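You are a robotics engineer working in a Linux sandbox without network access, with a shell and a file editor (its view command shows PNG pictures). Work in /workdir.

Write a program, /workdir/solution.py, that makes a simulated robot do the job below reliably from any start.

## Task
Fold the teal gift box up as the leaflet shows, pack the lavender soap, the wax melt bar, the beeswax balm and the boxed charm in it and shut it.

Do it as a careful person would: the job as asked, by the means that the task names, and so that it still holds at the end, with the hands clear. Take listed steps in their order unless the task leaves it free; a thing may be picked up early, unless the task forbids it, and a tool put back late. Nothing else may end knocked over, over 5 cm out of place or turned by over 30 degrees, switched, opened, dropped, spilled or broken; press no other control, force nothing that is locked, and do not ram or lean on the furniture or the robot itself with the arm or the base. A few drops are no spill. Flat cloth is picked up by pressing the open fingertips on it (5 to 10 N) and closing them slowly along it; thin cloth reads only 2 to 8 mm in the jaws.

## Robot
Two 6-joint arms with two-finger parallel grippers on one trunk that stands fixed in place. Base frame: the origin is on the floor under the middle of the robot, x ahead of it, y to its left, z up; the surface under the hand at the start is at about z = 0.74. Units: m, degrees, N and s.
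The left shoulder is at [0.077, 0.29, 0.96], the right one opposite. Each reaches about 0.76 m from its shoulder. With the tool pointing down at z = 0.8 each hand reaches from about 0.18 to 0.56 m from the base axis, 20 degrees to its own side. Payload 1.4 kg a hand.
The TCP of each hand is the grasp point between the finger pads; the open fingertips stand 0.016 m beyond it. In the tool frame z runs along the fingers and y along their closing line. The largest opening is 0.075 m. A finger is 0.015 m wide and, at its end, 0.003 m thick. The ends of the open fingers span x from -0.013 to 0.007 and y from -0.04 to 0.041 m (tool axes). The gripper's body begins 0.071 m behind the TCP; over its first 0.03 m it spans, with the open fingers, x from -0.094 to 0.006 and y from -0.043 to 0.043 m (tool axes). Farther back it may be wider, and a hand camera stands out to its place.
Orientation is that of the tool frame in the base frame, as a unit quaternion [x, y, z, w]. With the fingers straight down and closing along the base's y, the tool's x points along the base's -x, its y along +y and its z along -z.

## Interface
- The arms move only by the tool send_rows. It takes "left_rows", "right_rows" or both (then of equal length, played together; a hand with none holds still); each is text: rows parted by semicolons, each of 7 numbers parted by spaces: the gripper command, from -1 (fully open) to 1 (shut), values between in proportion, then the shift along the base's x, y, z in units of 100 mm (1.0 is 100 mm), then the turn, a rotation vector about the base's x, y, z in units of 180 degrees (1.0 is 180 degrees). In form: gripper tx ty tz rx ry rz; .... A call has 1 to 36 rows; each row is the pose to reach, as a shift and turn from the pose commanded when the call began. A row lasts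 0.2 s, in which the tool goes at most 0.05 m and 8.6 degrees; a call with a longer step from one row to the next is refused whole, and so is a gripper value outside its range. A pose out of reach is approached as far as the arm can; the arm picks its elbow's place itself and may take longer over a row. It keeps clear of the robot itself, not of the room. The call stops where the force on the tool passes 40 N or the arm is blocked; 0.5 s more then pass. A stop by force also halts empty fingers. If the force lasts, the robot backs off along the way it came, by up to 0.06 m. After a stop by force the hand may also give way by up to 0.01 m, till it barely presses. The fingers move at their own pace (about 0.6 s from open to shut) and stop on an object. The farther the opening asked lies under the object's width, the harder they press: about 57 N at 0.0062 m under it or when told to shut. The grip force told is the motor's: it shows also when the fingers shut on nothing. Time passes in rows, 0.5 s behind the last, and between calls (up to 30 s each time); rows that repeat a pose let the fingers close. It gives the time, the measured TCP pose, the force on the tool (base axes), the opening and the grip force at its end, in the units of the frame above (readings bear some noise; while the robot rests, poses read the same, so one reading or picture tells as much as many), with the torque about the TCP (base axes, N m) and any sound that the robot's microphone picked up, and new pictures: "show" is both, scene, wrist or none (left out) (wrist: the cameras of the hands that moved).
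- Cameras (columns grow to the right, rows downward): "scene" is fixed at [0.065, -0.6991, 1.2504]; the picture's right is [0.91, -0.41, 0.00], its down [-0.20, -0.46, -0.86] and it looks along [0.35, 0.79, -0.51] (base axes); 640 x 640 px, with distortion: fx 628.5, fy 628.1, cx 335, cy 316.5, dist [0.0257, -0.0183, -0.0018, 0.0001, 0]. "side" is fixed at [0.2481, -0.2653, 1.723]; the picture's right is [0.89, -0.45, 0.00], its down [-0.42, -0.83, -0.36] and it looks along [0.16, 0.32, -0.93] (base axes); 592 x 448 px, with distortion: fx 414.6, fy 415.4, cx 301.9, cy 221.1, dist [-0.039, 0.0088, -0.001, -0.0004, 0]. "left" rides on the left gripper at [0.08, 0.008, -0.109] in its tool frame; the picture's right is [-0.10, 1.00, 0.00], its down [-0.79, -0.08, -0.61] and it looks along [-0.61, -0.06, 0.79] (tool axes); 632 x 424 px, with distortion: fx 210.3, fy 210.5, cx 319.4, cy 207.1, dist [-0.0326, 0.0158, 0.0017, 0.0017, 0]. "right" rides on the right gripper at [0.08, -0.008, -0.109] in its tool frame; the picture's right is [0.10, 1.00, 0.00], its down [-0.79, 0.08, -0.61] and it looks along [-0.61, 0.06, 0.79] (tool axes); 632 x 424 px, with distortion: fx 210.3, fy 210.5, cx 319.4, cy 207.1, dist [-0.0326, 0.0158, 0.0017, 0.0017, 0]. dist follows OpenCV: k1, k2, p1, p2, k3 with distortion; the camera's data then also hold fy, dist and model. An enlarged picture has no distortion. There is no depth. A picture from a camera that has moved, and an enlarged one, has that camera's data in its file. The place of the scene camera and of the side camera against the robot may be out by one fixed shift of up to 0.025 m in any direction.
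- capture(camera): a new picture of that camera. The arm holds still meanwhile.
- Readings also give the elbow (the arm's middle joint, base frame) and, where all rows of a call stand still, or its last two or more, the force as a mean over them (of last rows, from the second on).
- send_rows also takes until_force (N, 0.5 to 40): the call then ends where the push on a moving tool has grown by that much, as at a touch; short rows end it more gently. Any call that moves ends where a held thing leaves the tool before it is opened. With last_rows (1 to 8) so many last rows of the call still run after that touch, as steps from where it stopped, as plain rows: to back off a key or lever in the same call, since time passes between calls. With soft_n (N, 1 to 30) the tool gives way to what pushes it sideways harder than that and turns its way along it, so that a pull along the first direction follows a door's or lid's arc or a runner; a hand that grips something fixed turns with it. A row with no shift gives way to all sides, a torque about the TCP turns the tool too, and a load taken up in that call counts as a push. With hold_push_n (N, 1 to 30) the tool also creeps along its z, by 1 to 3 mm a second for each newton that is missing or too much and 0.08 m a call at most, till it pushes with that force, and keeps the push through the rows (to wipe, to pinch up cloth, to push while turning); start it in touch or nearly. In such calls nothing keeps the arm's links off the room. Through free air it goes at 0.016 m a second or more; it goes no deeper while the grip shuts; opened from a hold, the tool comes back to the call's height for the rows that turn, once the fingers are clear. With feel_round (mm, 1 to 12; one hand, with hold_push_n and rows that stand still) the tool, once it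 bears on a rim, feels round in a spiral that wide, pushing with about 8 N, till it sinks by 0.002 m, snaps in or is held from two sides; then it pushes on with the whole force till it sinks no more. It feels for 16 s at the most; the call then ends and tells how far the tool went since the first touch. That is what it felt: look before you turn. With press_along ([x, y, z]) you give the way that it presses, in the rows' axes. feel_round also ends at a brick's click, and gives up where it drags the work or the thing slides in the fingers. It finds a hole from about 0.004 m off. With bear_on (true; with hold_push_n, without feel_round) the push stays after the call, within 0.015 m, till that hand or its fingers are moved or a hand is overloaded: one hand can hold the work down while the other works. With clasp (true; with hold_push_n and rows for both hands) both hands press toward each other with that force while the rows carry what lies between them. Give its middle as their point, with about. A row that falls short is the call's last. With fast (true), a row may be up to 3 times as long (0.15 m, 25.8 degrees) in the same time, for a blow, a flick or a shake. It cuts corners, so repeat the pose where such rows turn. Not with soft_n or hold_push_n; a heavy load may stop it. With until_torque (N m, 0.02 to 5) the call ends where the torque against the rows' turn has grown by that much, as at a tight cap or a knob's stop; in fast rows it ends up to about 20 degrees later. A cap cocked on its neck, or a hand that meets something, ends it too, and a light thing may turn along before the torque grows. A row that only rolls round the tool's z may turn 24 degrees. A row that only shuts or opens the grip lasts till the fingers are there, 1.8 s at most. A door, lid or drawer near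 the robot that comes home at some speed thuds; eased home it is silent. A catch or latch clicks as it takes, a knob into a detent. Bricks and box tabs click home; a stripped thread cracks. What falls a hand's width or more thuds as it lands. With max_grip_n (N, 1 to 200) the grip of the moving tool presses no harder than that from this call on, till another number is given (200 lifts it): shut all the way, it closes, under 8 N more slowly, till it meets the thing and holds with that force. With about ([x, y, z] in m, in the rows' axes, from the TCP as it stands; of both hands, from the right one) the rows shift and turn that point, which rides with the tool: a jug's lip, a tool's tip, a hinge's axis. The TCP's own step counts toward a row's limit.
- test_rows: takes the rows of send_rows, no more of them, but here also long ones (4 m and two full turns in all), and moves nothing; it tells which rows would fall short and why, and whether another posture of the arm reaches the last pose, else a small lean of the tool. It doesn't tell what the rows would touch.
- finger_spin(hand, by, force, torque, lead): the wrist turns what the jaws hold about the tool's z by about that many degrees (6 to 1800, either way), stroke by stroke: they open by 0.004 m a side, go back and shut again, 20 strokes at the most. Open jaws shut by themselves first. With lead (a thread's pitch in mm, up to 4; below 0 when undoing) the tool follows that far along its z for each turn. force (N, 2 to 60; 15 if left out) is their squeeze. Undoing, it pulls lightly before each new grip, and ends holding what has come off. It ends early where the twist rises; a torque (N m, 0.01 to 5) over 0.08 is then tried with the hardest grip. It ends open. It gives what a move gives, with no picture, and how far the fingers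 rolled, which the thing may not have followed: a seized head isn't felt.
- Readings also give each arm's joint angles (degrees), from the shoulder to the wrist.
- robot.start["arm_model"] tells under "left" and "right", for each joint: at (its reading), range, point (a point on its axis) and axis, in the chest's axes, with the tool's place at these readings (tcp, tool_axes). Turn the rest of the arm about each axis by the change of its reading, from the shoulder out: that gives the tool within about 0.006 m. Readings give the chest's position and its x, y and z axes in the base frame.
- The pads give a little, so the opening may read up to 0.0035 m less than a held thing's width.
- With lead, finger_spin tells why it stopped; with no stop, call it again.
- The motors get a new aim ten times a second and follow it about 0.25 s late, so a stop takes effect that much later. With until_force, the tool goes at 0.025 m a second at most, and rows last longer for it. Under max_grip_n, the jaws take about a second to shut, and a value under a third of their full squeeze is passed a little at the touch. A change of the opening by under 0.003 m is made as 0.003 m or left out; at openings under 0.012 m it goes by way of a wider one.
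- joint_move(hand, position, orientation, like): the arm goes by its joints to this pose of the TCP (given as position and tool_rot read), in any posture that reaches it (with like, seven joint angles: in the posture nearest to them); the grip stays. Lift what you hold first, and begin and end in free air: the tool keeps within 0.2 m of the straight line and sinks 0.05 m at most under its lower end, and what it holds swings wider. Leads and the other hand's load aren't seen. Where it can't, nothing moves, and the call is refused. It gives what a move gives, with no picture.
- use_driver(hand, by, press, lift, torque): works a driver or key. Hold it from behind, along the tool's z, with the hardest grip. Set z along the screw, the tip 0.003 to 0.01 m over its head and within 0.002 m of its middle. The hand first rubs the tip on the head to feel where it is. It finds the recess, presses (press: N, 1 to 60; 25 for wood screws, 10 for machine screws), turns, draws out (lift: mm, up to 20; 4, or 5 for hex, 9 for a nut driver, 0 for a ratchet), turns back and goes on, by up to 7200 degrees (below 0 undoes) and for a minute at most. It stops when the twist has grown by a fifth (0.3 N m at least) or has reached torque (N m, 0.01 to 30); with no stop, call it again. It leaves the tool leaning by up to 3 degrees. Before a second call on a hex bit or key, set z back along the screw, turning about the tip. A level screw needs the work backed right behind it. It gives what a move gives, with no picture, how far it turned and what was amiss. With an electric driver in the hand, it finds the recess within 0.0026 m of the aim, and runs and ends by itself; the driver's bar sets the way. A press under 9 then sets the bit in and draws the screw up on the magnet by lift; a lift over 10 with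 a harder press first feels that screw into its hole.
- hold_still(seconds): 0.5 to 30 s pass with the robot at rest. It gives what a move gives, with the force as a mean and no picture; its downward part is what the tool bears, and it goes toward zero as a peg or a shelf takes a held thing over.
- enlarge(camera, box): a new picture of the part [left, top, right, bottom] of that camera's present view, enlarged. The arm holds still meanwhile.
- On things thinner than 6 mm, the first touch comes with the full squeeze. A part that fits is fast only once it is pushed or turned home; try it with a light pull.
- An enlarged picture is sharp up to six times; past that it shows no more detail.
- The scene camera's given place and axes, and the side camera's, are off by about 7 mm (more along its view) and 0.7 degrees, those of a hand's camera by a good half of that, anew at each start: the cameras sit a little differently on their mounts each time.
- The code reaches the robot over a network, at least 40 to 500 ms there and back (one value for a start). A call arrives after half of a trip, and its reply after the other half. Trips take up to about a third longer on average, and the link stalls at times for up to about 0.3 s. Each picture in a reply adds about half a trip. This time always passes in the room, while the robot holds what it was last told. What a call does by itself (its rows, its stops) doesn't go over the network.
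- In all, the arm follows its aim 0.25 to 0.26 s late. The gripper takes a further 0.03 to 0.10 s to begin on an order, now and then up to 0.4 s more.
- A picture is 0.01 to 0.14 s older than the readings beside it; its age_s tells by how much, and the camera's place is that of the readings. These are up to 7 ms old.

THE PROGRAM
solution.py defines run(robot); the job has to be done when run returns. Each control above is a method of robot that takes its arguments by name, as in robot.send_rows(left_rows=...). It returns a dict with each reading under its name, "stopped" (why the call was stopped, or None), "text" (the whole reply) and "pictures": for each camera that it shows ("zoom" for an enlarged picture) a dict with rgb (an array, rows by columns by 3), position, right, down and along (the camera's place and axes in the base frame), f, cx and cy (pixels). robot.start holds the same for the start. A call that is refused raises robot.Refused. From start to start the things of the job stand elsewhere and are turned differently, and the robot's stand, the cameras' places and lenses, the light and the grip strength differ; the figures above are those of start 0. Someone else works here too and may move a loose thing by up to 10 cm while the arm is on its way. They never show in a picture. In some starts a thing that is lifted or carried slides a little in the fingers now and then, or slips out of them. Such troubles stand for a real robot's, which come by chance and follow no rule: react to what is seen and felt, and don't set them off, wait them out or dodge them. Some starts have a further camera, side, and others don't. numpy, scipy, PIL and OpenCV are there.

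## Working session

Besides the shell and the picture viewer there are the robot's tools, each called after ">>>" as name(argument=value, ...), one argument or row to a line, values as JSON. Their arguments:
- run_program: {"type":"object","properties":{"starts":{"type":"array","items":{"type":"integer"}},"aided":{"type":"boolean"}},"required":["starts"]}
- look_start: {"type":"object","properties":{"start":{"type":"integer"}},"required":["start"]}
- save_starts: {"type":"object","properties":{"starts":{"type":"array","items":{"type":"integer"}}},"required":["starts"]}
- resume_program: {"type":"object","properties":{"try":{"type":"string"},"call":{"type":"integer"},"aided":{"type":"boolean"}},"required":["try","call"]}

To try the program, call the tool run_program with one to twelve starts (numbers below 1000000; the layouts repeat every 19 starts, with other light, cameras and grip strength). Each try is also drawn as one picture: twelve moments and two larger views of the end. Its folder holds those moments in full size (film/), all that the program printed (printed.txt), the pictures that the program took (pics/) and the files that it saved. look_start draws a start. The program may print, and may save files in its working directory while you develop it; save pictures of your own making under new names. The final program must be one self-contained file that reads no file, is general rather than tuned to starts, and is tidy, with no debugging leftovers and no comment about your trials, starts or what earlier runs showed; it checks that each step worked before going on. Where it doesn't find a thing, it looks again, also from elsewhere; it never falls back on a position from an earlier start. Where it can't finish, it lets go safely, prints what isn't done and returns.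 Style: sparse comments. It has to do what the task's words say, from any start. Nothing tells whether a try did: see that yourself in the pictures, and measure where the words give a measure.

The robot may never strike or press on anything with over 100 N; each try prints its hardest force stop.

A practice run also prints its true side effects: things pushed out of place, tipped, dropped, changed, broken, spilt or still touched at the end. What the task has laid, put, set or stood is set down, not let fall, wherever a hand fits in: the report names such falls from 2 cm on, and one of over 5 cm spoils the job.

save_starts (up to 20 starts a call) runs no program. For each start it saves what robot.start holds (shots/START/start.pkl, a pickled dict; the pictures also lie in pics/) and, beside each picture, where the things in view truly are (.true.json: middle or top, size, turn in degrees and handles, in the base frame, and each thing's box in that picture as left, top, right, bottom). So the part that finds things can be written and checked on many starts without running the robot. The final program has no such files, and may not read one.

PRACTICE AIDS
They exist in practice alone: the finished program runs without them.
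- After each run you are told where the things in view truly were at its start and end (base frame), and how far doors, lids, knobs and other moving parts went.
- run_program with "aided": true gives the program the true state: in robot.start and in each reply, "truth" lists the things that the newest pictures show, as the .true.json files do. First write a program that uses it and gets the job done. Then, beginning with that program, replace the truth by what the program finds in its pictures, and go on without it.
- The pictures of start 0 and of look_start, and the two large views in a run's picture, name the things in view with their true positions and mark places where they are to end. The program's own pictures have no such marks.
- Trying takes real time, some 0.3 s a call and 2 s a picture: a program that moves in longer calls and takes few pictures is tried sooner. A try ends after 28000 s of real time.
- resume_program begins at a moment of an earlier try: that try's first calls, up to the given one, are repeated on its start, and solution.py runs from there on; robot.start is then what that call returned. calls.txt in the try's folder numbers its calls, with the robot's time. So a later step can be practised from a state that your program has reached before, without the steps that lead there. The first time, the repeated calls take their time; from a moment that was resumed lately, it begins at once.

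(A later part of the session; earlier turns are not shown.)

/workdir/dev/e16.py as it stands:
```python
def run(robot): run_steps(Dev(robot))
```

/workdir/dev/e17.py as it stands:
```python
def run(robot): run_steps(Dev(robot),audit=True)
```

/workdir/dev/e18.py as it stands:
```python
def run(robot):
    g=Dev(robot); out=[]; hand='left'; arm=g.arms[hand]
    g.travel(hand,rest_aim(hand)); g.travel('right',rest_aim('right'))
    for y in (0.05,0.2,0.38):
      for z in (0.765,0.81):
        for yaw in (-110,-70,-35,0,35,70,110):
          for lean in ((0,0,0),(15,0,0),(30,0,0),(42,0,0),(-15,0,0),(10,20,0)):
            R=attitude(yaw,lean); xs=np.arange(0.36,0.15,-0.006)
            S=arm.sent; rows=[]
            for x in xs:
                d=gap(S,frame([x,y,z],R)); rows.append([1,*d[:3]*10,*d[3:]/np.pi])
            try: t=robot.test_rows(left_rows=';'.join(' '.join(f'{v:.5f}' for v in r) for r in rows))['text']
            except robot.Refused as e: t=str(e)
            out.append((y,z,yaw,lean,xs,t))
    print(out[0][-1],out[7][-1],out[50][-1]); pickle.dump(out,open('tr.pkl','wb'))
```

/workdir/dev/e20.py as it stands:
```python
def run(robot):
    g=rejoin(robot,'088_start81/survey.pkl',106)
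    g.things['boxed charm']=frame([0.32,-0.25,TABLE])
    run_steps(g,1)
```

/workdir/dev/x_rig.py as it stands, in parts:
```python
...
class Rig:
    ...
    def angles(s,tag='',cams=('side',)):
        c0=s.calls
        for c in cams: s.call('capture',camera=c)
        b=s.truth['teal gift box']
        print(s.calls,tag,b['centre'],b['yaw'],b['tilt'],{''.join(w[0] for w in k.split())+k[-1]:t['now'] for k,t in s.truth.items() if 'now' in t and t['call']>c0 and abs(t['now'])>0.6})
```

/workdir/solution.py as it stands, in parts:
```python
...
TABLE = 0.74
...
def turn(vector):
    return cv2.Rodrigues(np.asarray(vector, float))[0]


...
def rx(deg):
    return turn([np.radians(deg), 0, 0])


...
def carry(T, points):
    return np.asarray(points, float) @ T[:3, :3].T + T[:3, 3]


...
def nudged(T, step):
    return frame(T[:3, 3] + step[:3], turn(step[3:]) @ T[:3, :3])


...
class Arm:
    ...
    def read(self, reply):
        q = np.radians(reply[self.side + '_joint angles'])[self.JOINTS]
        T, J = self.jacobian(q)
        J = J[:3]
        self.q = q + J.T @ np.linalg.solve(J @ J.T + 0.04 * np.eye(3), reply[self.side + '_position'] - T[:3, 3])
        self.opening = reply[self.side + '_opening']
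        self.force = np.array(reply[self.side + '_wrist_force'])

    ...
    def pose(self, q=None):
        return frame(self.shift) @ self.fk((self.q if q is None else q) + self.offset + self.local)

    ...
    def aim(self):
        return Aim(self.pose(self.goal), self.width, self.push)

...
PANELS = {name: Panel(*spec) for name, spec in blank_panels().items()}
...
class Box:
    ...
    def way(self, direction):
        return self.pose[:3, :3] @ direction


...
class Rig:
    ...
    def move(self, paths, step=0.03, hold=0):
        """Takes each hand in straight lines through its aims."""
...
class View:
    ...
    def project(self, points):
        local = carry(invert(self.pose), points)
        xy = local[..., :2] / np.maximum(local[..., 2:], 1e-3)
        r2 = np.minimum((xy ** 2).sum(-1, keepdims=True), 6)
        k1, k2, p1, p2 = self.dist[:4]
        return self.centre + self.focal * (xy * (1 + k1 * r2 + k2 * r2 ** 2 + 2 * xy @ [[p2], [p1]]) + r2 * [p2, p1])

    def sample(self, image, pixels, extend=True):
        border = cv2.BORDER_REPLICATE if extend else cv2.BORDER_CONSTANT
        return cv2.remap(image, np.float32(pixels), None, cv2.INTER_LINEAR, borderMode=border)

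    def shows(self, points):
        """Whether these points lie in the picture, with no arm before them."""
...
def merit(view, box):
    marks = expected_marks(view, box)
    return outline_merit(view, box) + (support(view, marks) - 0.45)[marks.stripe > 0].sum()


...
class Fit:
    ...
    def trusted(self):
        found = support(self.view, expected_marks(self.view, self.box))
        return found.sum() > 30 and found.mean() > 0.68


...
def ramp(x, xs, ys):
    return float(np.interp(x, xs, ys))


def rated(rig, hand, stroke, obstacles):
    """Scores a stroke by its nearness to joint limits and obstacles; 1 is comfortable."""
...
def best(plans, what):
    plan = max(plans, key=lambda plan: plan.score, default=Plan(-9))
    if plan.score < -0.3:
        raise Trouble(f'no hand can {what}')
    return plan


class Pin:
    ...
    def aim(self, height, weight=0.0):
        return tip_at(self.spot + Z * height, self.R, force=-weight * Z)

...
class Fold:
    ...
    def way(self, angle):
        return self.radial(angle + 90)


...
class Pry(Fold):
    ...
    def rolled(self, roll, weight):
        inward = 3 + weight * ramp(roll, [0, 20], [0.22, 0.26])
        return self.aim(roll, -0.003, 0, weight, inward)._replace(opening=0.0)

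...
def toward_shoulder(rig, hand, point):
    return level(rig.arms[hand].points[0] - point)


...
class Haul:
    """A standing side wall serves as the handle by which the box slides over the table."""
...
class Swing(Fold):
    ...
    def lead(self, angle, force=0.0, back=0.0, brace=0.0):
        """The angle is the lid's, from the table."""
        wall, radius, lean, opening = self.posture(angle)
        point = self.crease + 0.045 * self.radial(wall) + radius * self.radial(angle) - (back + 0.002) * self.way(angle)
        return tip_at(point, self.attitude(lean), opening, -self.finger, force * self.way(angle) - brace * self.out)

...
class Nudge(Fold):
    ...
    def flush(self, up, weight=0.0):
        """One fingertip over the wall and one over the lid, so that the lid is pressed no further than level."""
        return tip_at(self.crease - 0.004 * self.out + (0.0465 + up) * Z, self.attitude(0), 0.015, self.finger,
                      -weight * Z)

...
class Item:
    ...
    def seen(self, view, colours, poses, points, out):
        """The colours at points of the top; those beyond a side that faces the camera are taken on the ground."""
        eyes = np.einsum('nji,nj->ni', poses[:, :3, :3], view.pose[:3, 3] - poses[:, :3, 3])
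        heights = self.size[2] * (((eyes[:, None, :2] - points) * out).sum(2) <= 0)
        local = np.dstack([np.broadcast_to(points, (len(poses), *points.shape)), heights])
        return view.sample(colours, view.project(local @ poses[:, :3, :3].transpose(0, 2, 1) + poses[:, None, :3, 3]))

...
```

```bash
cd /workdir/dev; sed -n 30,90p p1_geom.py; cat p2_arm.py; sed -n 1,39p p4_box.py; sed -n 140,350p p6_see.py
```

```text
    T = np.eye(4)
    T[:3, 3] = p
    if R is not None:
        T[:3, :3] = R
    return T


def rx(deg):
    return turn([np.radians(deg), 0, 0])


def ry(deg):
    return turn([0, np.radians(deg), 0])


def rz(deg):
    return turn([0, 0, np.radians(deg)])


def about(point, R):
    return frame(point - R @ point, R)


def carry(T, points):
    return np.asarray(points, float) @ T[:3, :3].T + T[:3, 3]


def invert(T):
    return frame(-T[:3, :3].T @ T[:3, 3], T[:3, :3].T)


def gap(A, B):
    """The shift and turn, in base axes, that lead from pose A to pose B."""
    return np.r_[B[:3, 3] - A[:3, 3], turn_vector(B[:3, :3] @ A[:3, :3].T)]


def nudged(T, step):
    return frame(T[:3, 3] + step[:3], turn(step[3:]) @ T[:3, :3])


def squared(R):
    u, _, vt = np.linalg.svd(R)
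    return u @ vt


def unit(v):
    v = np.asarray(v, float)
    return v / (np.linalg.norm(v, axis=-1, keepdims=True) + 1e-12)


def wrap(angle, period=360):
    return (angle + period / 2) % period - period / 2


DOWN = np.diag([-1.0, 1.0, -1.0])


def camera_pose(picture):
    return frame(picture['position'], squared(np.stack([picture['right'], picture['down'], picture['along']], 1)))


class Arm:
    """Kinematics of one arm. Its true pose differs from the readings by joint offsets and a shift."""
    FRICTION = np.radians([0.3, 1.15, 0.75, 0.6, 0.6, 0.6])
    STIFFNESS = np.array([80.0, 80.0, 80.0, 10.0, 10.0, 10.0])
    JOINTS = [0, 1, 3, 4, 5, 6]

    def __init__(self, side, start):
        model = start['arm_model'][side]
        chest = np.round(start['chest position'], 3)
        self.side = side
        self.at = np.radians(model['at'])[self.JOINTS]
        self.limits = np.radians(model['range'])[self.JOINTS]
        self.points = np.array(model['point'])[self.JOINTS] + chest
        self.axes = unit(np.array(model['axis'])[self.JOINTS])
        self.home = frame(np.array(model['tcp']) + chest, squared(np.array(model['tool_axes']).T))
        self.offset, self.local, self.shift = np.zeros(6), np.zeros(6), np.zeros(3)
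        self.balked = []
        self.read(start)
        self.width = self.opening
        self.slacken()
        self.told_mount = invert(self.fk(self.q)) @ camera_pose(start['pictures'][side])
        self.mount = self.told_mount.copy()

    def chain(self, q):
        R, t = np.eye(3), np.zeros(3)
        points, axes = np.empty((6, 3)), np.empty((6, 3))
        for j, (p, a) in enumerate(zip(self.points, self.axes)):
            points[j], axes[j] = R @ p + t, R @ a
            R = R @ turn(a * (q[j] - self.at[j]))
            t = points[j] - R @ p
        return frame(t, R) @ self.home, points, axes

    def fk(self, q):
        return self.chain(q)[0]

    def jacobian(self, q):
        T, points, axes = self.chain(q)
        return T, np.vstack([np.cross(axes, T[:3, 3] - points).T, axes.T])

    def ik(self, target, q):
        q = q.copy()
        for _ in range(40):
            T, J = self.jacobian(q)
            error = gap(T, target)
            if np.abs(error).max() < 2e-5:
                return q
            step = np.linalg.solve(J.T @ J + 1e-5 * np.eye(6), J.T @ error)
            q += step * min(1.0, 0.4 / np.abs(step).max())
        return None

    def read(self, reply):
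        q = np.radians(reply[self.side + '_joint angles'])[self.JOINTS]
        T, J = self.jacobian(q)
        J = J[:3]
        self.q = q + J.T @ np.linalg.solve(J @ J.T + 0.04 * np.eye(3), reply[self.side + '_position'] - T[:3, 3])
        self.opening = reply[self.side + '_opening']
        self.force = np.array(reply[self.side + '_wrist_force'])

    def read_camera(self, picture):
        q = self.ik(camera_pose(picture) @ invert(self.told_mount), self.q)
        self.q = self.q if q is None else q

    def pose(self, q=None):
        return frame(self.shift) @ self.fk((self.q if q is None else q) + self.offset + self.local)

    def solve(self, target, seed):
        """The joint readings at which the tool truly is at the target, or None."""
        slack = self.offset + self.local
        q = self.ik(frame(-self.shift) @ target, seed + slack)
        return q - slack if q is not None and self.margin(q - slack) > 0 else None

    def margin(self, q):
        """Degrees left to the joint limits, or to the stretch of the elbow at which the readings lose track."""
        bend = q[2] - np.radians(14.5)
        longer = self.shift[:2] @ [np.cos(q[0]), -SIGN[self.side] * np.sin(q[0])] / 0.5186
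        true_bend = 2 * np.arccos(np.clip(np.cos(bend / 2) + longer, -1, 1))
        elbow = min(min(bend, true_bend) - np.radians(12), 4 * (np.radians(15) - abs(bend - true_bend)))
        return np.degrees(min((q - self.limits[:, 0]).min(), (self.limits[:, 1] - q).min(), elbow)) - 2

    def seed(self, target):
        reach = heading(target[:3, 3] - self.points[0])
        roll = wrap(heading(-target[:3, 0]) - reach)
        return np.radians([-SIGN[self.side] * reach, 50, 70, 45, 90, SIGN[self.side] * np.clip(roll, -110, 110)])

    def slacken(self):
        self.goal, self.order, self.sent = self.q.copy(), self.q.copy(), self.fk(self.q)
        self.drag, self.push = np.zeros(6), np.zeros(3)
        self.adrift = self.laden = False

    def aim(self):
        return Aim(self.pose(self.goal), self.width, self.push)

    def head_for(self, q, opening, force):
        """The joint order that brings the readings to q against friction and the force."""
        self.drag = np.clip(self.drag + (q - self.goal) / np.radians(0.15), -1, 1)
        self.goal, self.width, self.push = q, opening, force
        return self.pushing(q, force) + self.drag * self.FRICTION, opening

    def pushing(self, q, force):
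        """The order for this push; one that leads the tool by much more would count as a blocked arm."""
        J = self.jacobian(q)[1][:3]
        lead = J.T @ force / self.STIFFNESS
        return q + lead * 0.122 / max(0.122, np.linalg.norm(J @ lead))

    def give(self, way):
        """Metres that the tool yields for each newton along this way."""
        return ((way @ self.jacobian(self.q)[1][:3]) ** 2 / self.STIFFNESS).sum()

    def rows(self, steps):
        start, rows = self.sent, []
        for self.order, opening in steps:
            self.sent = self.fk(self.order)
            d = gap(start, self.sent)
            rows.append([np.clip(1 - 2 * opening / OPEN, -1, 1), *d[:3] * 10, *d[3:] / np.pi])
        return ';'.join(' '.join(f'{x:.5f}' for x in row) for row in rows)

X, Y, Z = np.eye(3)


def mirrored(outline):
    return [(x, -y) for x, y in outline[::-1]]


def whole(half):
    return half + mirrored(half)


def blank_panels():
    """Name: parent, a point on the crease, outward direction, outline, holes; in mm, x toward the lid."""
    slot = [(-72.7, 32), (-72.7, 69), (-68, 69), (-68, 32)]
    panels = {
        'base': (None, (0, 0), X, whole([(76.5, 91.5), (-76.5, 91.5)]), slot, mirrored(slot)),
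        'front wall': ('base', (-76.5, 0), -X, whole([(-76.5, 93.5), (-123, 93.5)])),
        'wall top': ('front wall', (-121.6, 0), -X, whole([(-121.6, 89.5), (-128.5, 89.5)])),
        'inner wall': ('wall top', (-128.5, 0), -X,
                       whole([(-128.5, 89), (-173, 86.7), (-173, 68), (-176, 66.5), (-176, 34.5), (-173, 33)])),
        'back wall': ('base', (76.5, 0), X, whole([(123.5, 92.5), (76.5, 92.5)])),
        'lid': ('back wall', (121.5, 0), X, whole([(268, 88.3), (121.5, 88.3)])),
        'lid flap': ('lid', (264.5, 0), X, whole([(305, 71), (264.5, 83.5)]))}
    paired = {
        'side': ('base', (0, 91.5), Y, [(74.5, 91.5), (74.5, 137.3), (-74.5, 137.3), (-74.5, 91.5)]),
        'front ear': ('side', (-73.2, 91.5), -X,
                      [(-73.2, 95.5), (-73.2, 135.5), (-112.5, 135.5), (-133, 125.5), (-133, 95.5)]),
        'back ear': ('side', (73.2, 91.5), X, [(127, 95.5), (127, 125.5), (107, 135.5), (73.2, 135.5), (73.2, 95.5)]),
        'lid wing': ('lid', (195, 87), Y, [(260.5, 87), (247, 125), (171, 125), (155.5, 117), (143, 108.5),
                                           (135.5, 101), (131, 94), (130, 87)])}
    for side, sign in SIGN.items():
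        for name, (parent, (x, y), out, outline) in paired.items():
            panels[f'{side} {name}'] = (f'{side} side' if parent == 'side' else parent, (x, y * sign),
                                        out * [1, sign, 1], outline if sign > 0 else mirrored(outline))
    return panels


class Panel:
        if len(rim) > 2:
            cv2.fillPoly(mask, [np.int32(8 * np.clip(view.project(rim), -3000, 3000))], 1, shift=3)
    return view.verdicts[mask > 0].sum() / 30


def merit(view, box):
    marks = expected_marks(view, box)
    return outline_merit(view, box) + (support(view, marks) - 0.45)[marks.stripe > 0].sum()


def likeliest(views, box, folds, measure=merit):
    """The box with the combination of these folds' angles that best explains the views."""
    def score(angles):
        change = sum(abs(angle - box.angles[name]) for name, angle in angles.items())
        return sum(measure(view, box.bent(angles)) for view in views) - 0.05 * change

    return box.bent(max((dict(zip(folds, angles)) for angles in itertools.product(*folds.values())), key=score))


ARM_SPREAD = np.r_[np.radians([0.8, 0.8, 0.8, 3, 3, 3]), 0.004, 0.004, 0.004]
POSTURE_SPREAD = np.radians([0.1, 0.1, 0.12, 0.3, 0.3, 0.3])
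PLACE, KEPT, ANGLES, POSTURE = slice(0, 3), slice(0, 21), slice(21, 36), slice(36, 42)
ARM_ERRORS = {'left': slice(3, 12), 'right': slice(12, 21)}


class Fit:
    """One step of a Kalman filter over the box's place and the arms' errors, with the folds' angles fitted alongside."""

    def __init__(self, view, box, covariance, unsure):
        self.view, self.arm, self.prior = copy.copy(view), view.arm, box
        firm = LOCKED if box.locked() else ()
        self.loose = {name: 8 if name in unsure else 4 for name in NAMES
                      if name in unsure or box.angles[name] and name not in firm}
        spread = np.radians([self.loose.get(name, 0.7) for name in NAMES])
        self.covariance = np.diag(np.r_[np.zeros(KEPT.stop), spread, POSTURE_SPREAD] ** 2)
        self.covariance[KEPT, KEPT] = covariance
        self.state = np.zeros(POSTURE.stop)
        self.update()
        self.improve((32, 24, 16, 10, 6, 4), unsure)
        for name, angles in unsure.items():
            angle = likeliest([self.view], self.box, {name: angles}).angles[name]
            self.prior = self.prior.bent({name: angle})
            self.state[ANGLES.start + NAMES.index(name)] = 0
            self.update()
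        self.improve((6, 4, 3, 3))

    def update(self):
        arm, state = self.arm, self.state
        errors = state[ARM_ERRORS[arm.side]]
        tool, self.jacobian = arm.jacobian(self.view.q + arm.offset + errors[:6] + state[POSTURE])
        self.tool = frame(arm.shift + errors[6:]) @ tool
        self.view.pose = self.tool @ arm.mount
        changes = dict(zip(NAMES, np.degrees(state[ANGLES])))
        self.box = Box(nudged(self.prior.pose, np.r_[state[:2], 0, 0, 0, state[2]]),
                       {name: angle + changes[name] * (name in self.loose) for name, angle in self.prior.angles.items()})

    def slopes(self, marks):
        """Pixels by which each mark moves with each part of the state."""
        frames = self.box.frames()
        creases = np.array([carry(frames[name], panel.crease) for name, panel in PANELS.items()])
        axes = np.array([frames[name][:3, :3] @ panel.axis for name, panel in PANELS.items()])
        pull = marks.across / (marks.across ** 2).sum(1, keepdims=True)
        joints = -np.c_[pull, np.cross(marks.point - self.tool[:3, 3], pull)] @ self.jacobian
        J = np.zeros((len(pull), POSTURE.stop))
        J[:, PLACE] = np.c_[pull[:, :2], np.cross(marks.point - self.box.pose[:3, 3], pull)[:, 2]]
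        J[:, ANGLES] = MOVES[marks.owner] * (np.cross(marks.point[:, None] - creases, pull[:, None]) * axes).sum(2)
        J[:, ARM_ERRORS[self.arm.side]] = np.c_[joints, -pull]
        J[:, POSTURE] = joints
        return J

    def improve(self, reaches, ignored=()):
        heeded = ~MOVES[:, [name in ignored for name in NAMES]].any(1)
        precision = self.precision = np.linalg.inv(self.covariance)
        for reach in reaches:
            marks = expected_marks(self.view, self.box)
            if not len(marks.owner):
                return
            offsets, fits = responses(self.view, marks, reach)
            peak = (fits * np.exp(-(offsets / reach) ** 2)).argmax(1)
            near = np.maximum(fits - 0.15, 0) ** 2 * (np.abs(offsets - offsets[peak, None]) <= 1.5) + 1e-9
            miss = near @ offsets / near.sum(1)
            weight = (fits[np.arange(len(peak)), peak] > 0.3) * np.where(marks.cut, 1, 0.25) / (0.5 + reach / 3) ** 2
            weight *= heeded[marks.owner]
            J, step = self.slopes(marks), np.zeros(POSTURE.stop)
            for _ in range(5):
                w = weight / (1 + ((miss - J @ step) / (reach / 4)) ** 2)
                self.precision = J.T @ (J * w[:, None]) + precision
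                step = np.linalg.solve(self.precision, J.T @ (w * miss) - precision @ self.state)
            self.state += step
            self.update()

    def trusted(self):
        found = support(self.view, expected_marks(self.view, self.box))
        return found.sum() > 30 and found.mean() > 0.68


def locate(views, box, span, swing):
    """Searches for the place at which the box's outline best matches the teal in the views."""
    frames, back = box.frames(), invert(box.pose)
    poses = np.array([frames[name] for name in NAMES])[OWNER[::4]]
    inner, outer = (np.einsum('nij,nj->ni', poses[:, :3, :3], EDGE[::4] + k * OUTWARD[::4]) + poses[:, :3, 3]
                    for k in (-0.01, 0.014))
    probes = []
    for view in views:
        beyond = outer[np.isinf(card_depth(frames, view.pose[:3, 3], outer))]
        votes = np.r_[np.full(len(inner), len(beyond) / len(inner)), -np.ones(len(beyond))]
        probes.append((view, carry(back, np.vstack([inner, beyond])), votes))
    pose = box.pose
    for reach, step, sweep, angle_step in ((span, 0.016, swing, 8), (0.016, 0.004, 8, 2)):
        steps = np.arange(-reach, reach + MM, step)
        shifts = np.array([(x, y, 0) for x in steps for y in steps])
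        found = []
        for angle in np.arange(-sweep, sweep + 1, angle_step):
            turned = frame(pose[:3, 3], rz(angle) @ pose[:3, :3])
            scores = sum(view.sample(view.verdicts, view.project(carry(turned, points) + shifts[:, None]), False) @ votes
                         for view, points, votes in probes)
            found.append((scores.max(), frame(shifts[scores.argmax()]) @ turned))
        pose = max(found, key=lambda entry: entry[0])[1]
    return Box(pose, box.angles)


def apex(view, point):
    """The pixel of the dark fingertip that is expected at this point."""
    pixel, r = view.project(point), int(view.focal[0] * 0.11)
    corner, up = np.maximum(pixel.astype(int) - r, 0), unit(view.project(point + MM * X) - pixel)
    rgb = cv2.GaussianBlur(view.rgb, (0, 0), 0.8)[corner[1]:int(pixel[1] + 1.5 * r), corner[0]:int(pixel[0] + r)]
    patch = rgb.max(-1) + np.maximum(rgb[..., 1] - rgb[..., 0], 0)
    dark, light = np.percentile(patch[-r // 3:], 5), np.percentile(patch[:r // 3], 20)
    _, labels, stats, _ = cv2.connectedComponentsWithStats(np.uint8(patch < dark + 0.45 * (light - dark)))
    if light < dark + 25 or len(stats) < 2:
        raise Trouble('the fingertips are not seen')
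    spots = np.argwhere(labels == 1 + stats[1:, 4].argmax())[:, ::-1] + corner
    heights = spots @ up
    top = spots[heights > heights.max() - view.focal[0] * 0.004].mean(0)
    return top + up * (heights.max() + 0.3 - top @ up)


def trimmed_mount(view, opening):
    """The pose of a hand's camera, in tool axes, that explains where the fingertips appear."""
    tips = np.array([[0.0055, finger * (opening / 2 + 0.003), 0.016] for finger in (-1, 1)])
    seen = np.array([apex(view, tip) for tip in tips])
    fit = least_squares(lambda shift: (view.project(tips - MM * shift) - seen).ravel(), np.zeros(3))
    if np.linalg.norm(fit.x) > 28 or np.abs(fit.fun).max() > view.focal[0] * 0.012:
        raise Trouble('the fingertips are not where they should be')
    return frame(MM * fit.x) @ view.pose


class Watcher(Rig):
    """A rig that follows the box with its hand cameras."""

    def __init__(self, robot):
        super().__init__(robot)
        self.covariance = np.diag(np.r_[0.03, 0.03, 0.15, ARM_SPREAD, ARM_SPREAD] ** 2)
        # The shift makes up for what the joint offsets do to the fingertips in the middle of the table.
        for hand, arm in self.arms.items():
            mixing, part = np.eye(9), ARM_ERRORS[hand]
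            middle = self.joints(hand, [tool_at(frame([0.38, 0.1 * SIGN[hand], 0.8], DOWN))])[0]
            mixing[6:, :6] = -arm.jacobian(middle)[1][:3]
            self.covariance[part, part] = mixing @ self.covariance[part, part] @ mixing.T

    def view(self, hand):
        picture, arm = self.call('capture', camera=hand)['pictures'][hand], self.arms[hand]
        arm.read_camera(picture)
        pose = arm.pose() @ arm.mount
        balls = np.vstack([body(each, each.q, each.opening) for each in self.arms.values()])
        return View(picture, pose, balls[np.linalg.norm(balls[:, :3] - pose[:3, 3], axis=1) > balls[:, 3] + 0.03], arm)

    def disturb(self, distance):
        self.covariance[PLACE, PLACE] += np.diag([distance, distance, 6 * distance]) ** 2

    def fit_afresh(self, view, box, unsure):
        covariance = self.covariance.copy()
        covariance[PLACE, PLACE] += np.diag([0.03, 0.03, 0.15]) ** 2
        return Fit(view, box, covariance, unsure)

    def look(self, view, unsure=None):
        """Updates the box from this view, if it shows it; unsure gives the angles to be tried for some folds."""
        fit = Fit(view, self.box, self.covariance, unsure or {})
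        if not fit.trusted():
            fit = self.fit_afresh(view, locate([view], self.box, 0.12, 32), unsure or {})
        return self.accept(fit) if fit.trusted() else None

    def find_box(self):
        views, angles = [self.view(hand) for hand in SIDES], self.box and self.box.angles
        guesses = [locate(views, Box(frame([0.42, 0, TABLE], rz(yaw)), angles), 0.2, 48) for yaw in range(0, 360, 90)]
        pairs = [[self.fit_afresh(view, guess, {}) for view in views] for guess in guesses]
        fits = [fit for fit in max(pairs, key=lambda pair: sum(merit(fit.view, fit.box) for fit in pair)) if fit.trusted()]
        if not fits:
            raise Trouble('the box is not seen')
        self.accept(max(fits, key=lambda fit: merit(fit.view, fit.box)))

    def accept(self, fit):
        self.box, self.covariance = fit.box, np.linalg.inv(fit.precision)[KEPT, KEPT]
        for hand, arm in self.arms.items():
            errors = fit.state[ARM_ERRORS[hand]]
            arm.offset, arm.shift = arm.offset + errors[:6], arm.shift + errors[6:]
        fit.arm.local = fit.state[POSTURE]
        return fit

    def trim_cameras(self):
        """Finds each camera's place on its hand from the fingertips, seen against changing ground."""
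        pictures = {hand: [] for hand in SIDES}
        for shift in (0.02, 0.02, -0.04):
            self.move({hand: [tool_at(frame(shift * (X + SIGN[hand] * Y)) @ arm.aim().pose)]
                       for hand, arm in self.arms.items()}, hold=2)
            for hand in SIDES:
                pictures[hand].append(self.call('enlarge', camera=hand, box=[225, 145, 415, 272])['pictures']['zoom'])
        for hand, arm in self.arms.items():
            brightest = pictures[hand][0] | {'rgb': np.max([picture['rgb'] for picture in pictures[hand]], 0)}
            arm.mount = trimmed_mount(View(brightest, arm.told_mount), arm.opening)
```

```bash
cd /workdir; ls; ls dev | head -80; wc -l solution.py; grep -n "def rx" dev/*.py; grep -n "\brx(" dev/*.py solution.py | head
```

```text
dev
pics
runs
shots
solution.py
start0
a1.py
a2.py
a3.py
a4.py
a5.py
a6.py
bak1
bak2
bak3
bak4
bak5
bak6
bak7
base0.py
bx.sh
c1.py
c2.py
c3.py
c4.py
c5.py
c6.py
cal.pkl
e1.py
e10.py
e11.py
e12.py
e13.py
e14.py
e15.py
e16.py
e17.py
e18.py
e2.py
e20.py
e3.py
e4.py
e5.py
e6.py
e7.py
e8.py
e9.py
ed.py
fake.py
fin.py
final.py
geo0.py
geo1.py
go.sh
h1.py
h2.py
i1.py
i2.py
i3.py
i4.py
i5.py
i6.py
i7.py
i8.py
kin0.py
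l1.py
l2.py
l3.py
l4.py
l5.py
l6.py
lg.py
m.py
model0.py
mont.py
o.sh
old_twist.py
p1_geom.py
p2_arm.py
p3_body.py
p4_box.py
p5_rig.py
p6_see.py
p7_fold.py
p8_items.py
p9_job.py
2270 solution.py
dev/base0.py:10:def rx(d): return rv([np.radians(d),0,0])
dev/p1_geom.py:37:def rx(deg):
dev/base0.py:10:def rx(d): return rv([np.radians(d),0,0])
dev/e1.py:7:        for p,R in [([0.36,0.05,0.90],DOWN),([0.36,0.05,0.82],DOWN),([0.45,0.05,0.82],DOWN),([0.36,0.12,0.80],rx(-35*sg)@DOWN),([0.36,0.12,0.80],rx(-50*sg)@DOWN),([0.36,0.08,0.82],rz(-60*sg)@DOWN),([0.36,0.08,0.82],rz(60*sg)@DOWN),([0.40,0.05,0.80],ry(-30)@DOWN),([0.32,0.05,0.82],ry(20)@DOWN),([0.36,0.05,0.82],DOWN)]:
dev/e2.py:8:            R=rx(-sg*rng.uniform(-15,55))@ry(rng.uniform(-30,25))@rz(rng.uniform(-70,70))@DOWN
dev/e2.py:26:                g.go('c',hold=4,**{h:[(p,rz(a)@rx(0)@DOWN,gr)]})
dev/e3.py:8:        RR=rx(12)@DOWN; f=14
dev/e3.py:9:        g.move(left=[at(g,[0,55,3],rx(-25)@DOWN,F=(0,-3,-24))])
dev/e3.py:24:            g.move(right=[P(y,z,R=rx(35)@DOWN)],step=0.004); rep(y)
dev/e3.py:25:        g.move(right=[P(-145,25,R=rx(35)@DOWN)],step=0.004); rep('free')
dev/e4.py:8:        RR=rx(35)@DOWN
dev/e5.py:4:    g.move(**{h:[at(g,[0,s*150,40],rx(-s*12)@DOWN,0.075,s)],o:[at(g,[0,-s*15,30],rx(s*25)@DOWN)]})
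```

```bash
cd /workdir; cat dev/final.py; awk 'length > 122 {print FILENAME": "FNR": "length}' solution.py
```

```text
import re
HEAD='''"""Folds the teal gift box, packs the four items in it and shuts it.

A model of the blank is fitted to the pictures of the hand cameras. Each fit tells the place of the box, the angles of
its folds and the errors of the arm that holds the camera. One hand pins the card while the other folds it, and the
box is slid and turned to where both hands reach. Lengths are in m unless marked MM, and angles in degrees.
"""
'''
parts=[open('/workdir/dev/%s.py'%f).read() for f in ('p1_geom','p2_arm','p3_body','p4_box','p5_rig','p6_see','p7_fold','p8_items','p9_job')]
s=HEAD+'\n'.join(parts)
s=''.join(l for l in s.splitlines(True) if not re.match(r'\s*(rig|self)\.(say|note|plans|note_call)\(',l))
s=s.replace('def persist(rig, action, folds, tries=8):','def persist(rig, action, folds):').replace('for attempt in range(tries):','for attempt in range(8):')
s=re.sub(r'\n{4,}','\n\n\n',s).rstrip('\n')+'\n'
compile(s,'s','exec'); open('/workdir/solution.py','w').write(s)
solution.py: 926: 123
solution.py: 1332: 123
solution.py: 1362: 125
solution.py: 1475: 126
solution.py: 1559: 126
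solution.py: 1635: 126
solution.py: 1655: 130
solution.py: 2156: 123
solution.py: 2201: 123
```

```bash
cd /workdir; sed -n 30,50p dev/p1_geom.py; for n in 926 1332 1362 1475 1559 1635 1655 2156 2201; do sed -n "${n}p" solution.py; done; awk 'length > 120' solution.py | wc -l; grep -n "rx(" dev/p*.py dev/e16.py dev/e17.py dev/e18.py dev/e20.py
```

```text
    T = np.eye(4)
    T[:3, 3] = p
    if R is not None:
        T[:3, :3] = R
    return T


def rx(deg):
    return turn([np.radians(deg), 0, 0])


def ry(deg):
    return turn([0, np.radians(deg), 0])


def rz(deg):
    return turn([0, 0, np.radians(deg)])


def about(point, R):
    return frame(point - R @ point, R)
        fits = [fit for fit in max(pairs, key=lambda pair: sum(merit(fit.view, fit.box) for fit in pair)) if fit.trusted()]
    rig.move({hand: [tuck.aim(a) for a in np.linspace(tuck.top, 40, 5)[1:]] + [tuck.aim(40, up=0.045)]}, step=0.02, hold=2)
        leans = [pitch * X for pitch in (15, 30, 40)] if spot[0] < 0.24 else [pitch * back for pitch in (15, 30, 45, 55, 62)]
            return (ramp(angle, [self.first, 140], [self.start - 7, 90]), ramp(angle, [140, 146, 180], [0.019, 0.069, 0.066]),
        rig.move({front: [nudge.aim(nudge.top, min(goal, 167), force)], back: [swing.lead(goal + trim, weight, brace=force)]},
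        border, label = (self.seen(view, image, pose[None], ring, 0 * out)[0] for ring in (points - 0.0025 * out, points / 2))
        spots = spots[(blue * np.sign(self.middle[1]) > 0.08) & (np.abs(tops[:, 0] - 0.47) < 0.32) & view.shows(tops)] * [1, 1, 0]
    rig.move({front: [nudge.flush(0), nudge.flush(0.06)], back: [swing.lead(178), swing.lead(178, back=0.06)]}, step=0.015)
            linked = {fold: [box.angles[fold], *folds[fold][::3]] for fold in (PANELS[name].parent, name) if fold in folds}
17
dev/p1_geom.py:37:def rx(deg):
```

```bash
cd /workdir; cp -r dev/p[1-9]_*.py dev/bak7/ 2>/dev/null; for n in $(awk 'length > 120 {print FNR}' solution.py); do echo "--- $n"; sed -n "$((n-1)),$((n+1))p" solution.py; done
```

```text
--- 766
class Fit:
    """One step of a Kalman filter over the box's place and the arms' errors, with the folds' angles fitted alongside."""

--- 794
        self.box = Box(nudged(self.prior.pose, np.r_[state[:2], 0, 0, 0, state[2]]),
                       {name: angle + changes[name] * (name in self.loose) for name, angle in self.prior.angles.items()})

--- 854
            turned = frame(pose[:3, 3], rz(angle) @ pose[:3, :3])
            scores = sum(view.sample(view.verdicts, view.project(carry(turned, points) + shifts[:, None]), False) @ votes
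                         for view, points, votes in probes)
--- 926
        pairs = [[self.fit_afresh(view, guess, {}) for view in views] for guess in guesses]
        fits = [fit for fit in max(pairs, key=lambda pair: sum(merit(fit.view, fit.box) for fit in pair)) if fit.trusted()]
        if not fits:
--- 1126
    def keys(self):
        return [self.aim(0, up=0.05), self.aim(0, weight=25), self.rolled(self.top, 25), self.aim(self.top / 2, up=0.05)]

--- 1332
    rig.call('hold_still', seconds=seconds)
    rig.move({hand: [tuck.aim(a) for a in np.linspace(tuck.top, 40, 5)[1:]] + [tuck.aim(40, up=0.045)]}, step=0.02, hold=2)

--- 1362
        back = toward_shoulder(rig, hand, spot)
        leans = [pitch * X for pitch in (15, 30, 40)] if spot[0] < 0.24 else [pitch * back for pitch in (15, 30, 45, 55, 62)]
        for lean in [0 * X, *leans]:
--- 1475
            # Pushed far out, a creased lid would come down before the wall is up, with its wings on the ears.
            return (ramp(angle, [self.first, 140], [self.start - 7, 90]), ramp(angle, [140, 146, 180], [0.019, 0.069, 0.066]),
                    ramp(angle, [140, 146, self.AJAR], [47, 39, 25]), ramp(angle, [140, 146], [0.028, OPEN]))
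--- 1501
    rig.travel(hand, swing.before(swing.first))
    rig.move({hand: [swing.lead(swing.first, back=0.01)] + [swing.lead(a, 1) for a in np.linspace(swing.first, top, 9)]},
             step=0.02, hold=hold)
--- 1559
        goal = min(seen + 4.5, 168)
        rig.move({front: [nudge.aim(nudge.top, min(goal, 167), force)], back: [swing.lead(goal + trim, weight, brace=force)]},
                 step=0.005, hold=2)
--- 1635
        image = np.log(view.rgb[..., 0] + 12) if self.round else colours
        border, label = (self.seen(view, image, pose[None], ring, 0 * out)[0] for ring in (points - 0.0025 * out, points / 2))
        if self.round:
--- 1655
        blue = view.sample(colours, view.project(tops).reshape(len(steps), -1, 2))[..., 1].ravel()
        spots = spots[(blue * np.sign(self.middle[1]) > 0.08) & (np.abs(tops[:, 0] - 0.47) < 0.32) & view.shows(tops)] * [1, 1, 0]
        if not len(spots):
--- 1844
def plan_aside(rig, name, boxes):
    """The best way to get an item clear of these places of the box, or else to where it can be gripped; None if none."""
    goals = []
--- 1847
    for sign in SIGN.values():
        spots = [np.array([x, sign * y, TABLE]) for x in np.arange(0.33, 0.54, 0.05) for y in np.arange(0.32, 0.53, 0.05)]
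        costs = [ramp(clearance(rig, name, spot, boxes), [0.05, 0.09, 0.12], [3, 0.15, 0]) + abs(spot[1]) / 2 - 0.2
--- 2098
    hand = work.hand
    lift = best([rated(rig, hand, Haul(boxes, f'{side} lid wing', 0.025, finger, lean * rig.box.way(X)), np.empty((0, 4)))
                 for side in SIDES for finger in (-1, 1) for lean in (0, 10, 20)], 'lift the lid')
--- 2156
    rig.move({front: [nudge.flush(0), nudge.flush(0, 9)], back: [swing.lead(178, brace=1.5)] * 2}, step=0.006, hold=8)
    rig.move({front: [nudge.flush(0), nudge.flush(0.06)], back: [swing.lead(178), swing.lead(178, back=0.06)]}, step=0.015)

--- 2201
        for name in folds:
            linked = {fold: [box.angles[fold], *folds[fold][::3]] for fold in (PANELS[name].parent, name) if fold in folds}
            box = likeliest(views, box, linked, outline_merit)
```

```bash
cd /workdir; cat > /tmp/tidy.py <<'EOF'
import glob
src={f:open(f).read() for f in sorted(glob.glob('/workdir/dev/p[1-9]_*.py'))}
def sub(a,b):
    hits=[f for f,s in src.items() if a in s]
    assert len(hits)==1 and src[hits[0]].count(a)==1,(a,hits)
    src[hits[0]]=src[hits[0]].replace(a,b)
sub("def rx(deg):\n    return turn([np.radians(deg), 0, 0])\n\n\n","")
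sub("One step of a Kalman filter over the box's place and the arms' errors, with the folds' angles fitted alongside.","One step of a Kalman filter over the box's place and the arms' errors; the folds are fitted alongside.")
sub("""        self.box = Box(nudged(self.prior.pose, np.r_[state[:2], 0, 0, 0, state[2]]),
                       {name: angle + changes[name] * (name in self.loose) for name, angle in self.prior.angles.items()})
""","""        angles = {name: angle + changes[name] * (name in self.loose) for name, angle in self.prior.angles.items()}
        self.box = Box(nudged(self.prior.pose, np.r_[state[:2], 0, 0, 0, state[2]]), angles)
""")
sub("""            scores = sum(view.sample(view.verdicts, view.project(carry(turned, points) + shifts[:, None]), False) @ votes
                         for view, points, votes in probes)
""","""            scores = sum(view.sample(view.verdicts, view.project(carry(turned, points) + shifts[:, None]), False)
                         @ votes for view, points, votes in probes)
""")
sub("""        fits = [fit for fit in max(pairs, key=lambda pair: sum(merit(fit.view, fit.box) for fit in pair)) if fit.trusted()]
""","""        chosen = max(pairs, key=lambda pair: sum(merit(fit.view, fit.box) for fit in pair))
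        fits = [fit for fit in chosen if fit.trusted()]
""")
sub("""        return [self.aim(0, up=0.05), self.aim(0, weight=25), self.rolled(self.top, 25), self.aim(self.top / 2, up=0.05)]
""","""        return [self.aim(0, up=0.05), self.aim(0, weight=25), self.rolled(self.top, 25),
                self.aim(self.top / 2, up=0.05)]
""")
sub("""    rig.move({hand: [tuck.aim(a) for a in np.linspace(tuck.top, 40, 5)[1:]] + [tuck.aim(40, up=0.045)]}, step=0.02, hold=2)
""","""    rig.move({hand: [tuck.aim(a) for a in np.linspace(tuck.top, 40, 5)[1:]] + [tuck.aim(40, up=0.045)]},
             step=0.02, hold=2)
""")
sub("""        back = toward_shoulder(rig, hand, spot)
        leans = [pitch * X for pitch in (15, 30, 40)] if spot[0] < 0.24 else [pitch * back for pitch in (15, 30, 45, 55, 62)]
        for lean in [0 * X, *leans]:
""","""        back = toward_shoulder(rig, hand, spot)
        leans = ([pitch * X for pitch in (15, 30, 40)] if spot[0] < 0.24 else
                 [pitch * back for pitch in (15, 30, 45, 55, 62)])
        for lean in [0 * X, *leans]:
""")
sub("""            return (ramp(angle, [self.first, 140], [self.start - 7, 90]), ramp(angle, [140, 146, 180], [0.019, 0.069, 0.066]),
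""","""            return (ramp(angle, [self.first, 140], [self.start - 7, 90]),
                    ramp(angle, [140, 146, 180], [0.019, 0.069, 0.066]),
""")
sub("""    rig.move({hand: [swing.lead(swing.first, back=0.01)] + [swing.lead(a, 1) for a in np.linspace(swing.first, top, 9)]},
             step=0.02, hold=hold)
""","""    arc = [swing.lead(a, 1) for a in np.linspace(swing.first, top, 9)]
    rig.move({hand: [swing.lead(swing.first, back=0.01), *arc]}, step=0.02, hold=hold)
""")
sub("""        rig.move({front: [nudge.aim(nudge.top, min(goal, 167), force)], back: [swing.lead(goal + trim, weight, brace=force)]},
                 step=0.005, hold=2)
""","""        rig.move({front: [nudge.aim(nudge.top, min(goal, 167), force)],
                  back: [swing.lead(goal + trim, weight, brace=force)]}, step=0.005, hold=2)
""")
sub("""        border, label = (self.seen(view, image, pose[None], ring, 0 * out)[0] for ring in (points - 0.0025 * out, points / 2))
""","""        border, label = (self.seen(view, image, pose[None], ring, 0 * out)[0]
                         for ring in (points - 0.0025 * out, points / 2))
""")
sub("""        spots = spots[(blue * np.sign(self.middle[1]) > 0.08) & (np.abs(tops[:, 0] - 0.47) < 0.32) & view.shows(tops)] * [1, 1, 0]
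""","""        likely = (blue * np.sign(self.middle[1]) > 0.08) & (np.abs(tops[:, 0] - 0.47) < 0.32) & view.shows(tops)
        spots = spots[likely] * [1, 1, 0]
""")
sub("The best way to get an item clear of these places of the box, or else to where it can be gripped; None if none.","The best way, if any, to get an item clear of these places of the box, or else to where it can be gripped.")
sub("""        spots = [np.array([x, sign * y, TABLE]) for x in np.arange(0.33, 0.54, 0.05) for y in np.arange(0.32, 0.53, 0.05)]
""","""        spots = [np.array([x, sign * y, TABLE])
                 for x in np.arange(0.33, 0.54, 0.05) for y in np.arange(0.32, 0.53, 0.05)]
""")
sub("""    lift = best([rated(rig, hand, Haul(boxes, f'{side} lid wing', 0.025, finger, lean * rig.box.way(X)), np.empty((0, 4)))
                 for side in SIDES for finger in (-1, 1) for lean in (0, 10, 20)], 'lift the lid')
""","""    hauls = [Haul(boxes, f'{side} lid wing', 0.025, finger, lean * rig.box.way(X))
             for side in SIDES for finger in (-1, 1) for lean in (0, 10, 20)]
    lift = best([rated(rig, hand, haul, np.empty((0, 4))) for haul in hauls], 'lift the lid')
""")
sub("""    rig.move({front: [nudge.flush(0), nudge.flush(0.06)], back: [swing.lead(178), swing.lead(178, back=0.06)]}, step=0.015)
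""","""    rig.move({front: [nudge.flush(0), nudge.flush(0.06)], back: [swing.lead(178), swing.lead(178, back=0.06)]},
             step=0.015)
""")
sub("""            linked = {fold: [box.angles[fold], *folds[fold][::3]] for fold in (PANELS[name].parent, name) if fold in folds}
""","""            linked = {fold: [box.angles[fold], *folds[fold][::3]]
                      for fold in (PANELS[name].parent, name) if fold in folds}
""")
for f,s in src.items(): open(f,'w').write(s)
EOF
python3 /tmp/tidy.py && python3 dev/final.py && awk 'length > 120' solution.py | wc -l; python3 -m pyflakes solution.py 2>&1 | head; sed -n 785,800p solution.py; grep -n "chosen\|likely\b\|hauls\| arc\b" solution.py
```

```text
0
python3.13: No module named pyflakes
        tool, self.jacobian = arm.jacobian(self.view.q + arm.offset + errors[:6] + state[POSTURE])
        self.tool = frame(arm.shift + errors[6:]) @ tool
        self.view.pose = self.tool @ arm.mount
        changes = dict(zip(NAMES, np.degrees(state[ANGLES])))
        angles = {name: angle + changes[name] * (name in self.loose) for name, angle in self.prior.angles.items()}
        self.box = Box(nudged(self.prior.pose, np.r_[state[:2], 0, 0, 0, state[2]]), angles)

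    def slopes(self, marks):
        """Pixels by which each mark moves with each part of the state."""
        frames = self.box.frames()
        creases = np.array([carry(frames[name], panel.crease) for name, panel in PANELS.items()])
        axes = np.array([frames[name][:3, :3] @ panel.axis for name, panel in PANELS.items()])
        pull = marks.across / (marks.across ** 2).sum(1, keepdims=True)
        joints = -np.c_[pull, np.cross(marks.point - self.tool[:3, 3], pull)] @ self.jacobian
        J = np.zeros((len(pull), POSTURE.stop))
        J[:, PLACE] = np.c_[pull[:, :2], np.cross(marks.point - self.box.pose[:3, 3], pull)[:, 2]]
922:        chosen = max(pairs, key=lambda pair: sum(merit(fit.view, fit.box) for fit in pair))
923:        fits = [fit for fit in chosen if fit.trusted()]
1502:    arc = [swing.lead(a, 1) for a in np.linspace(swing.first, top, 9)]
1657:        likely = (blue * np.sign(self.middle[1]) > 0.08) & (np.abs(tops[:, 0] - 0.47) < 0.32) & view.shows(tops)
1658:        spots = spots[likely] * [1, 1, 0]
2102:    hauls = [Haul(boxes, f'{side} lid wing', 0.025, finger, lean * rig.box.way(X))
2104:    lift = best([rated(rig, hand, haul, np.empty((0, 4))) for haul in hauls], 'lift the lid')
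```

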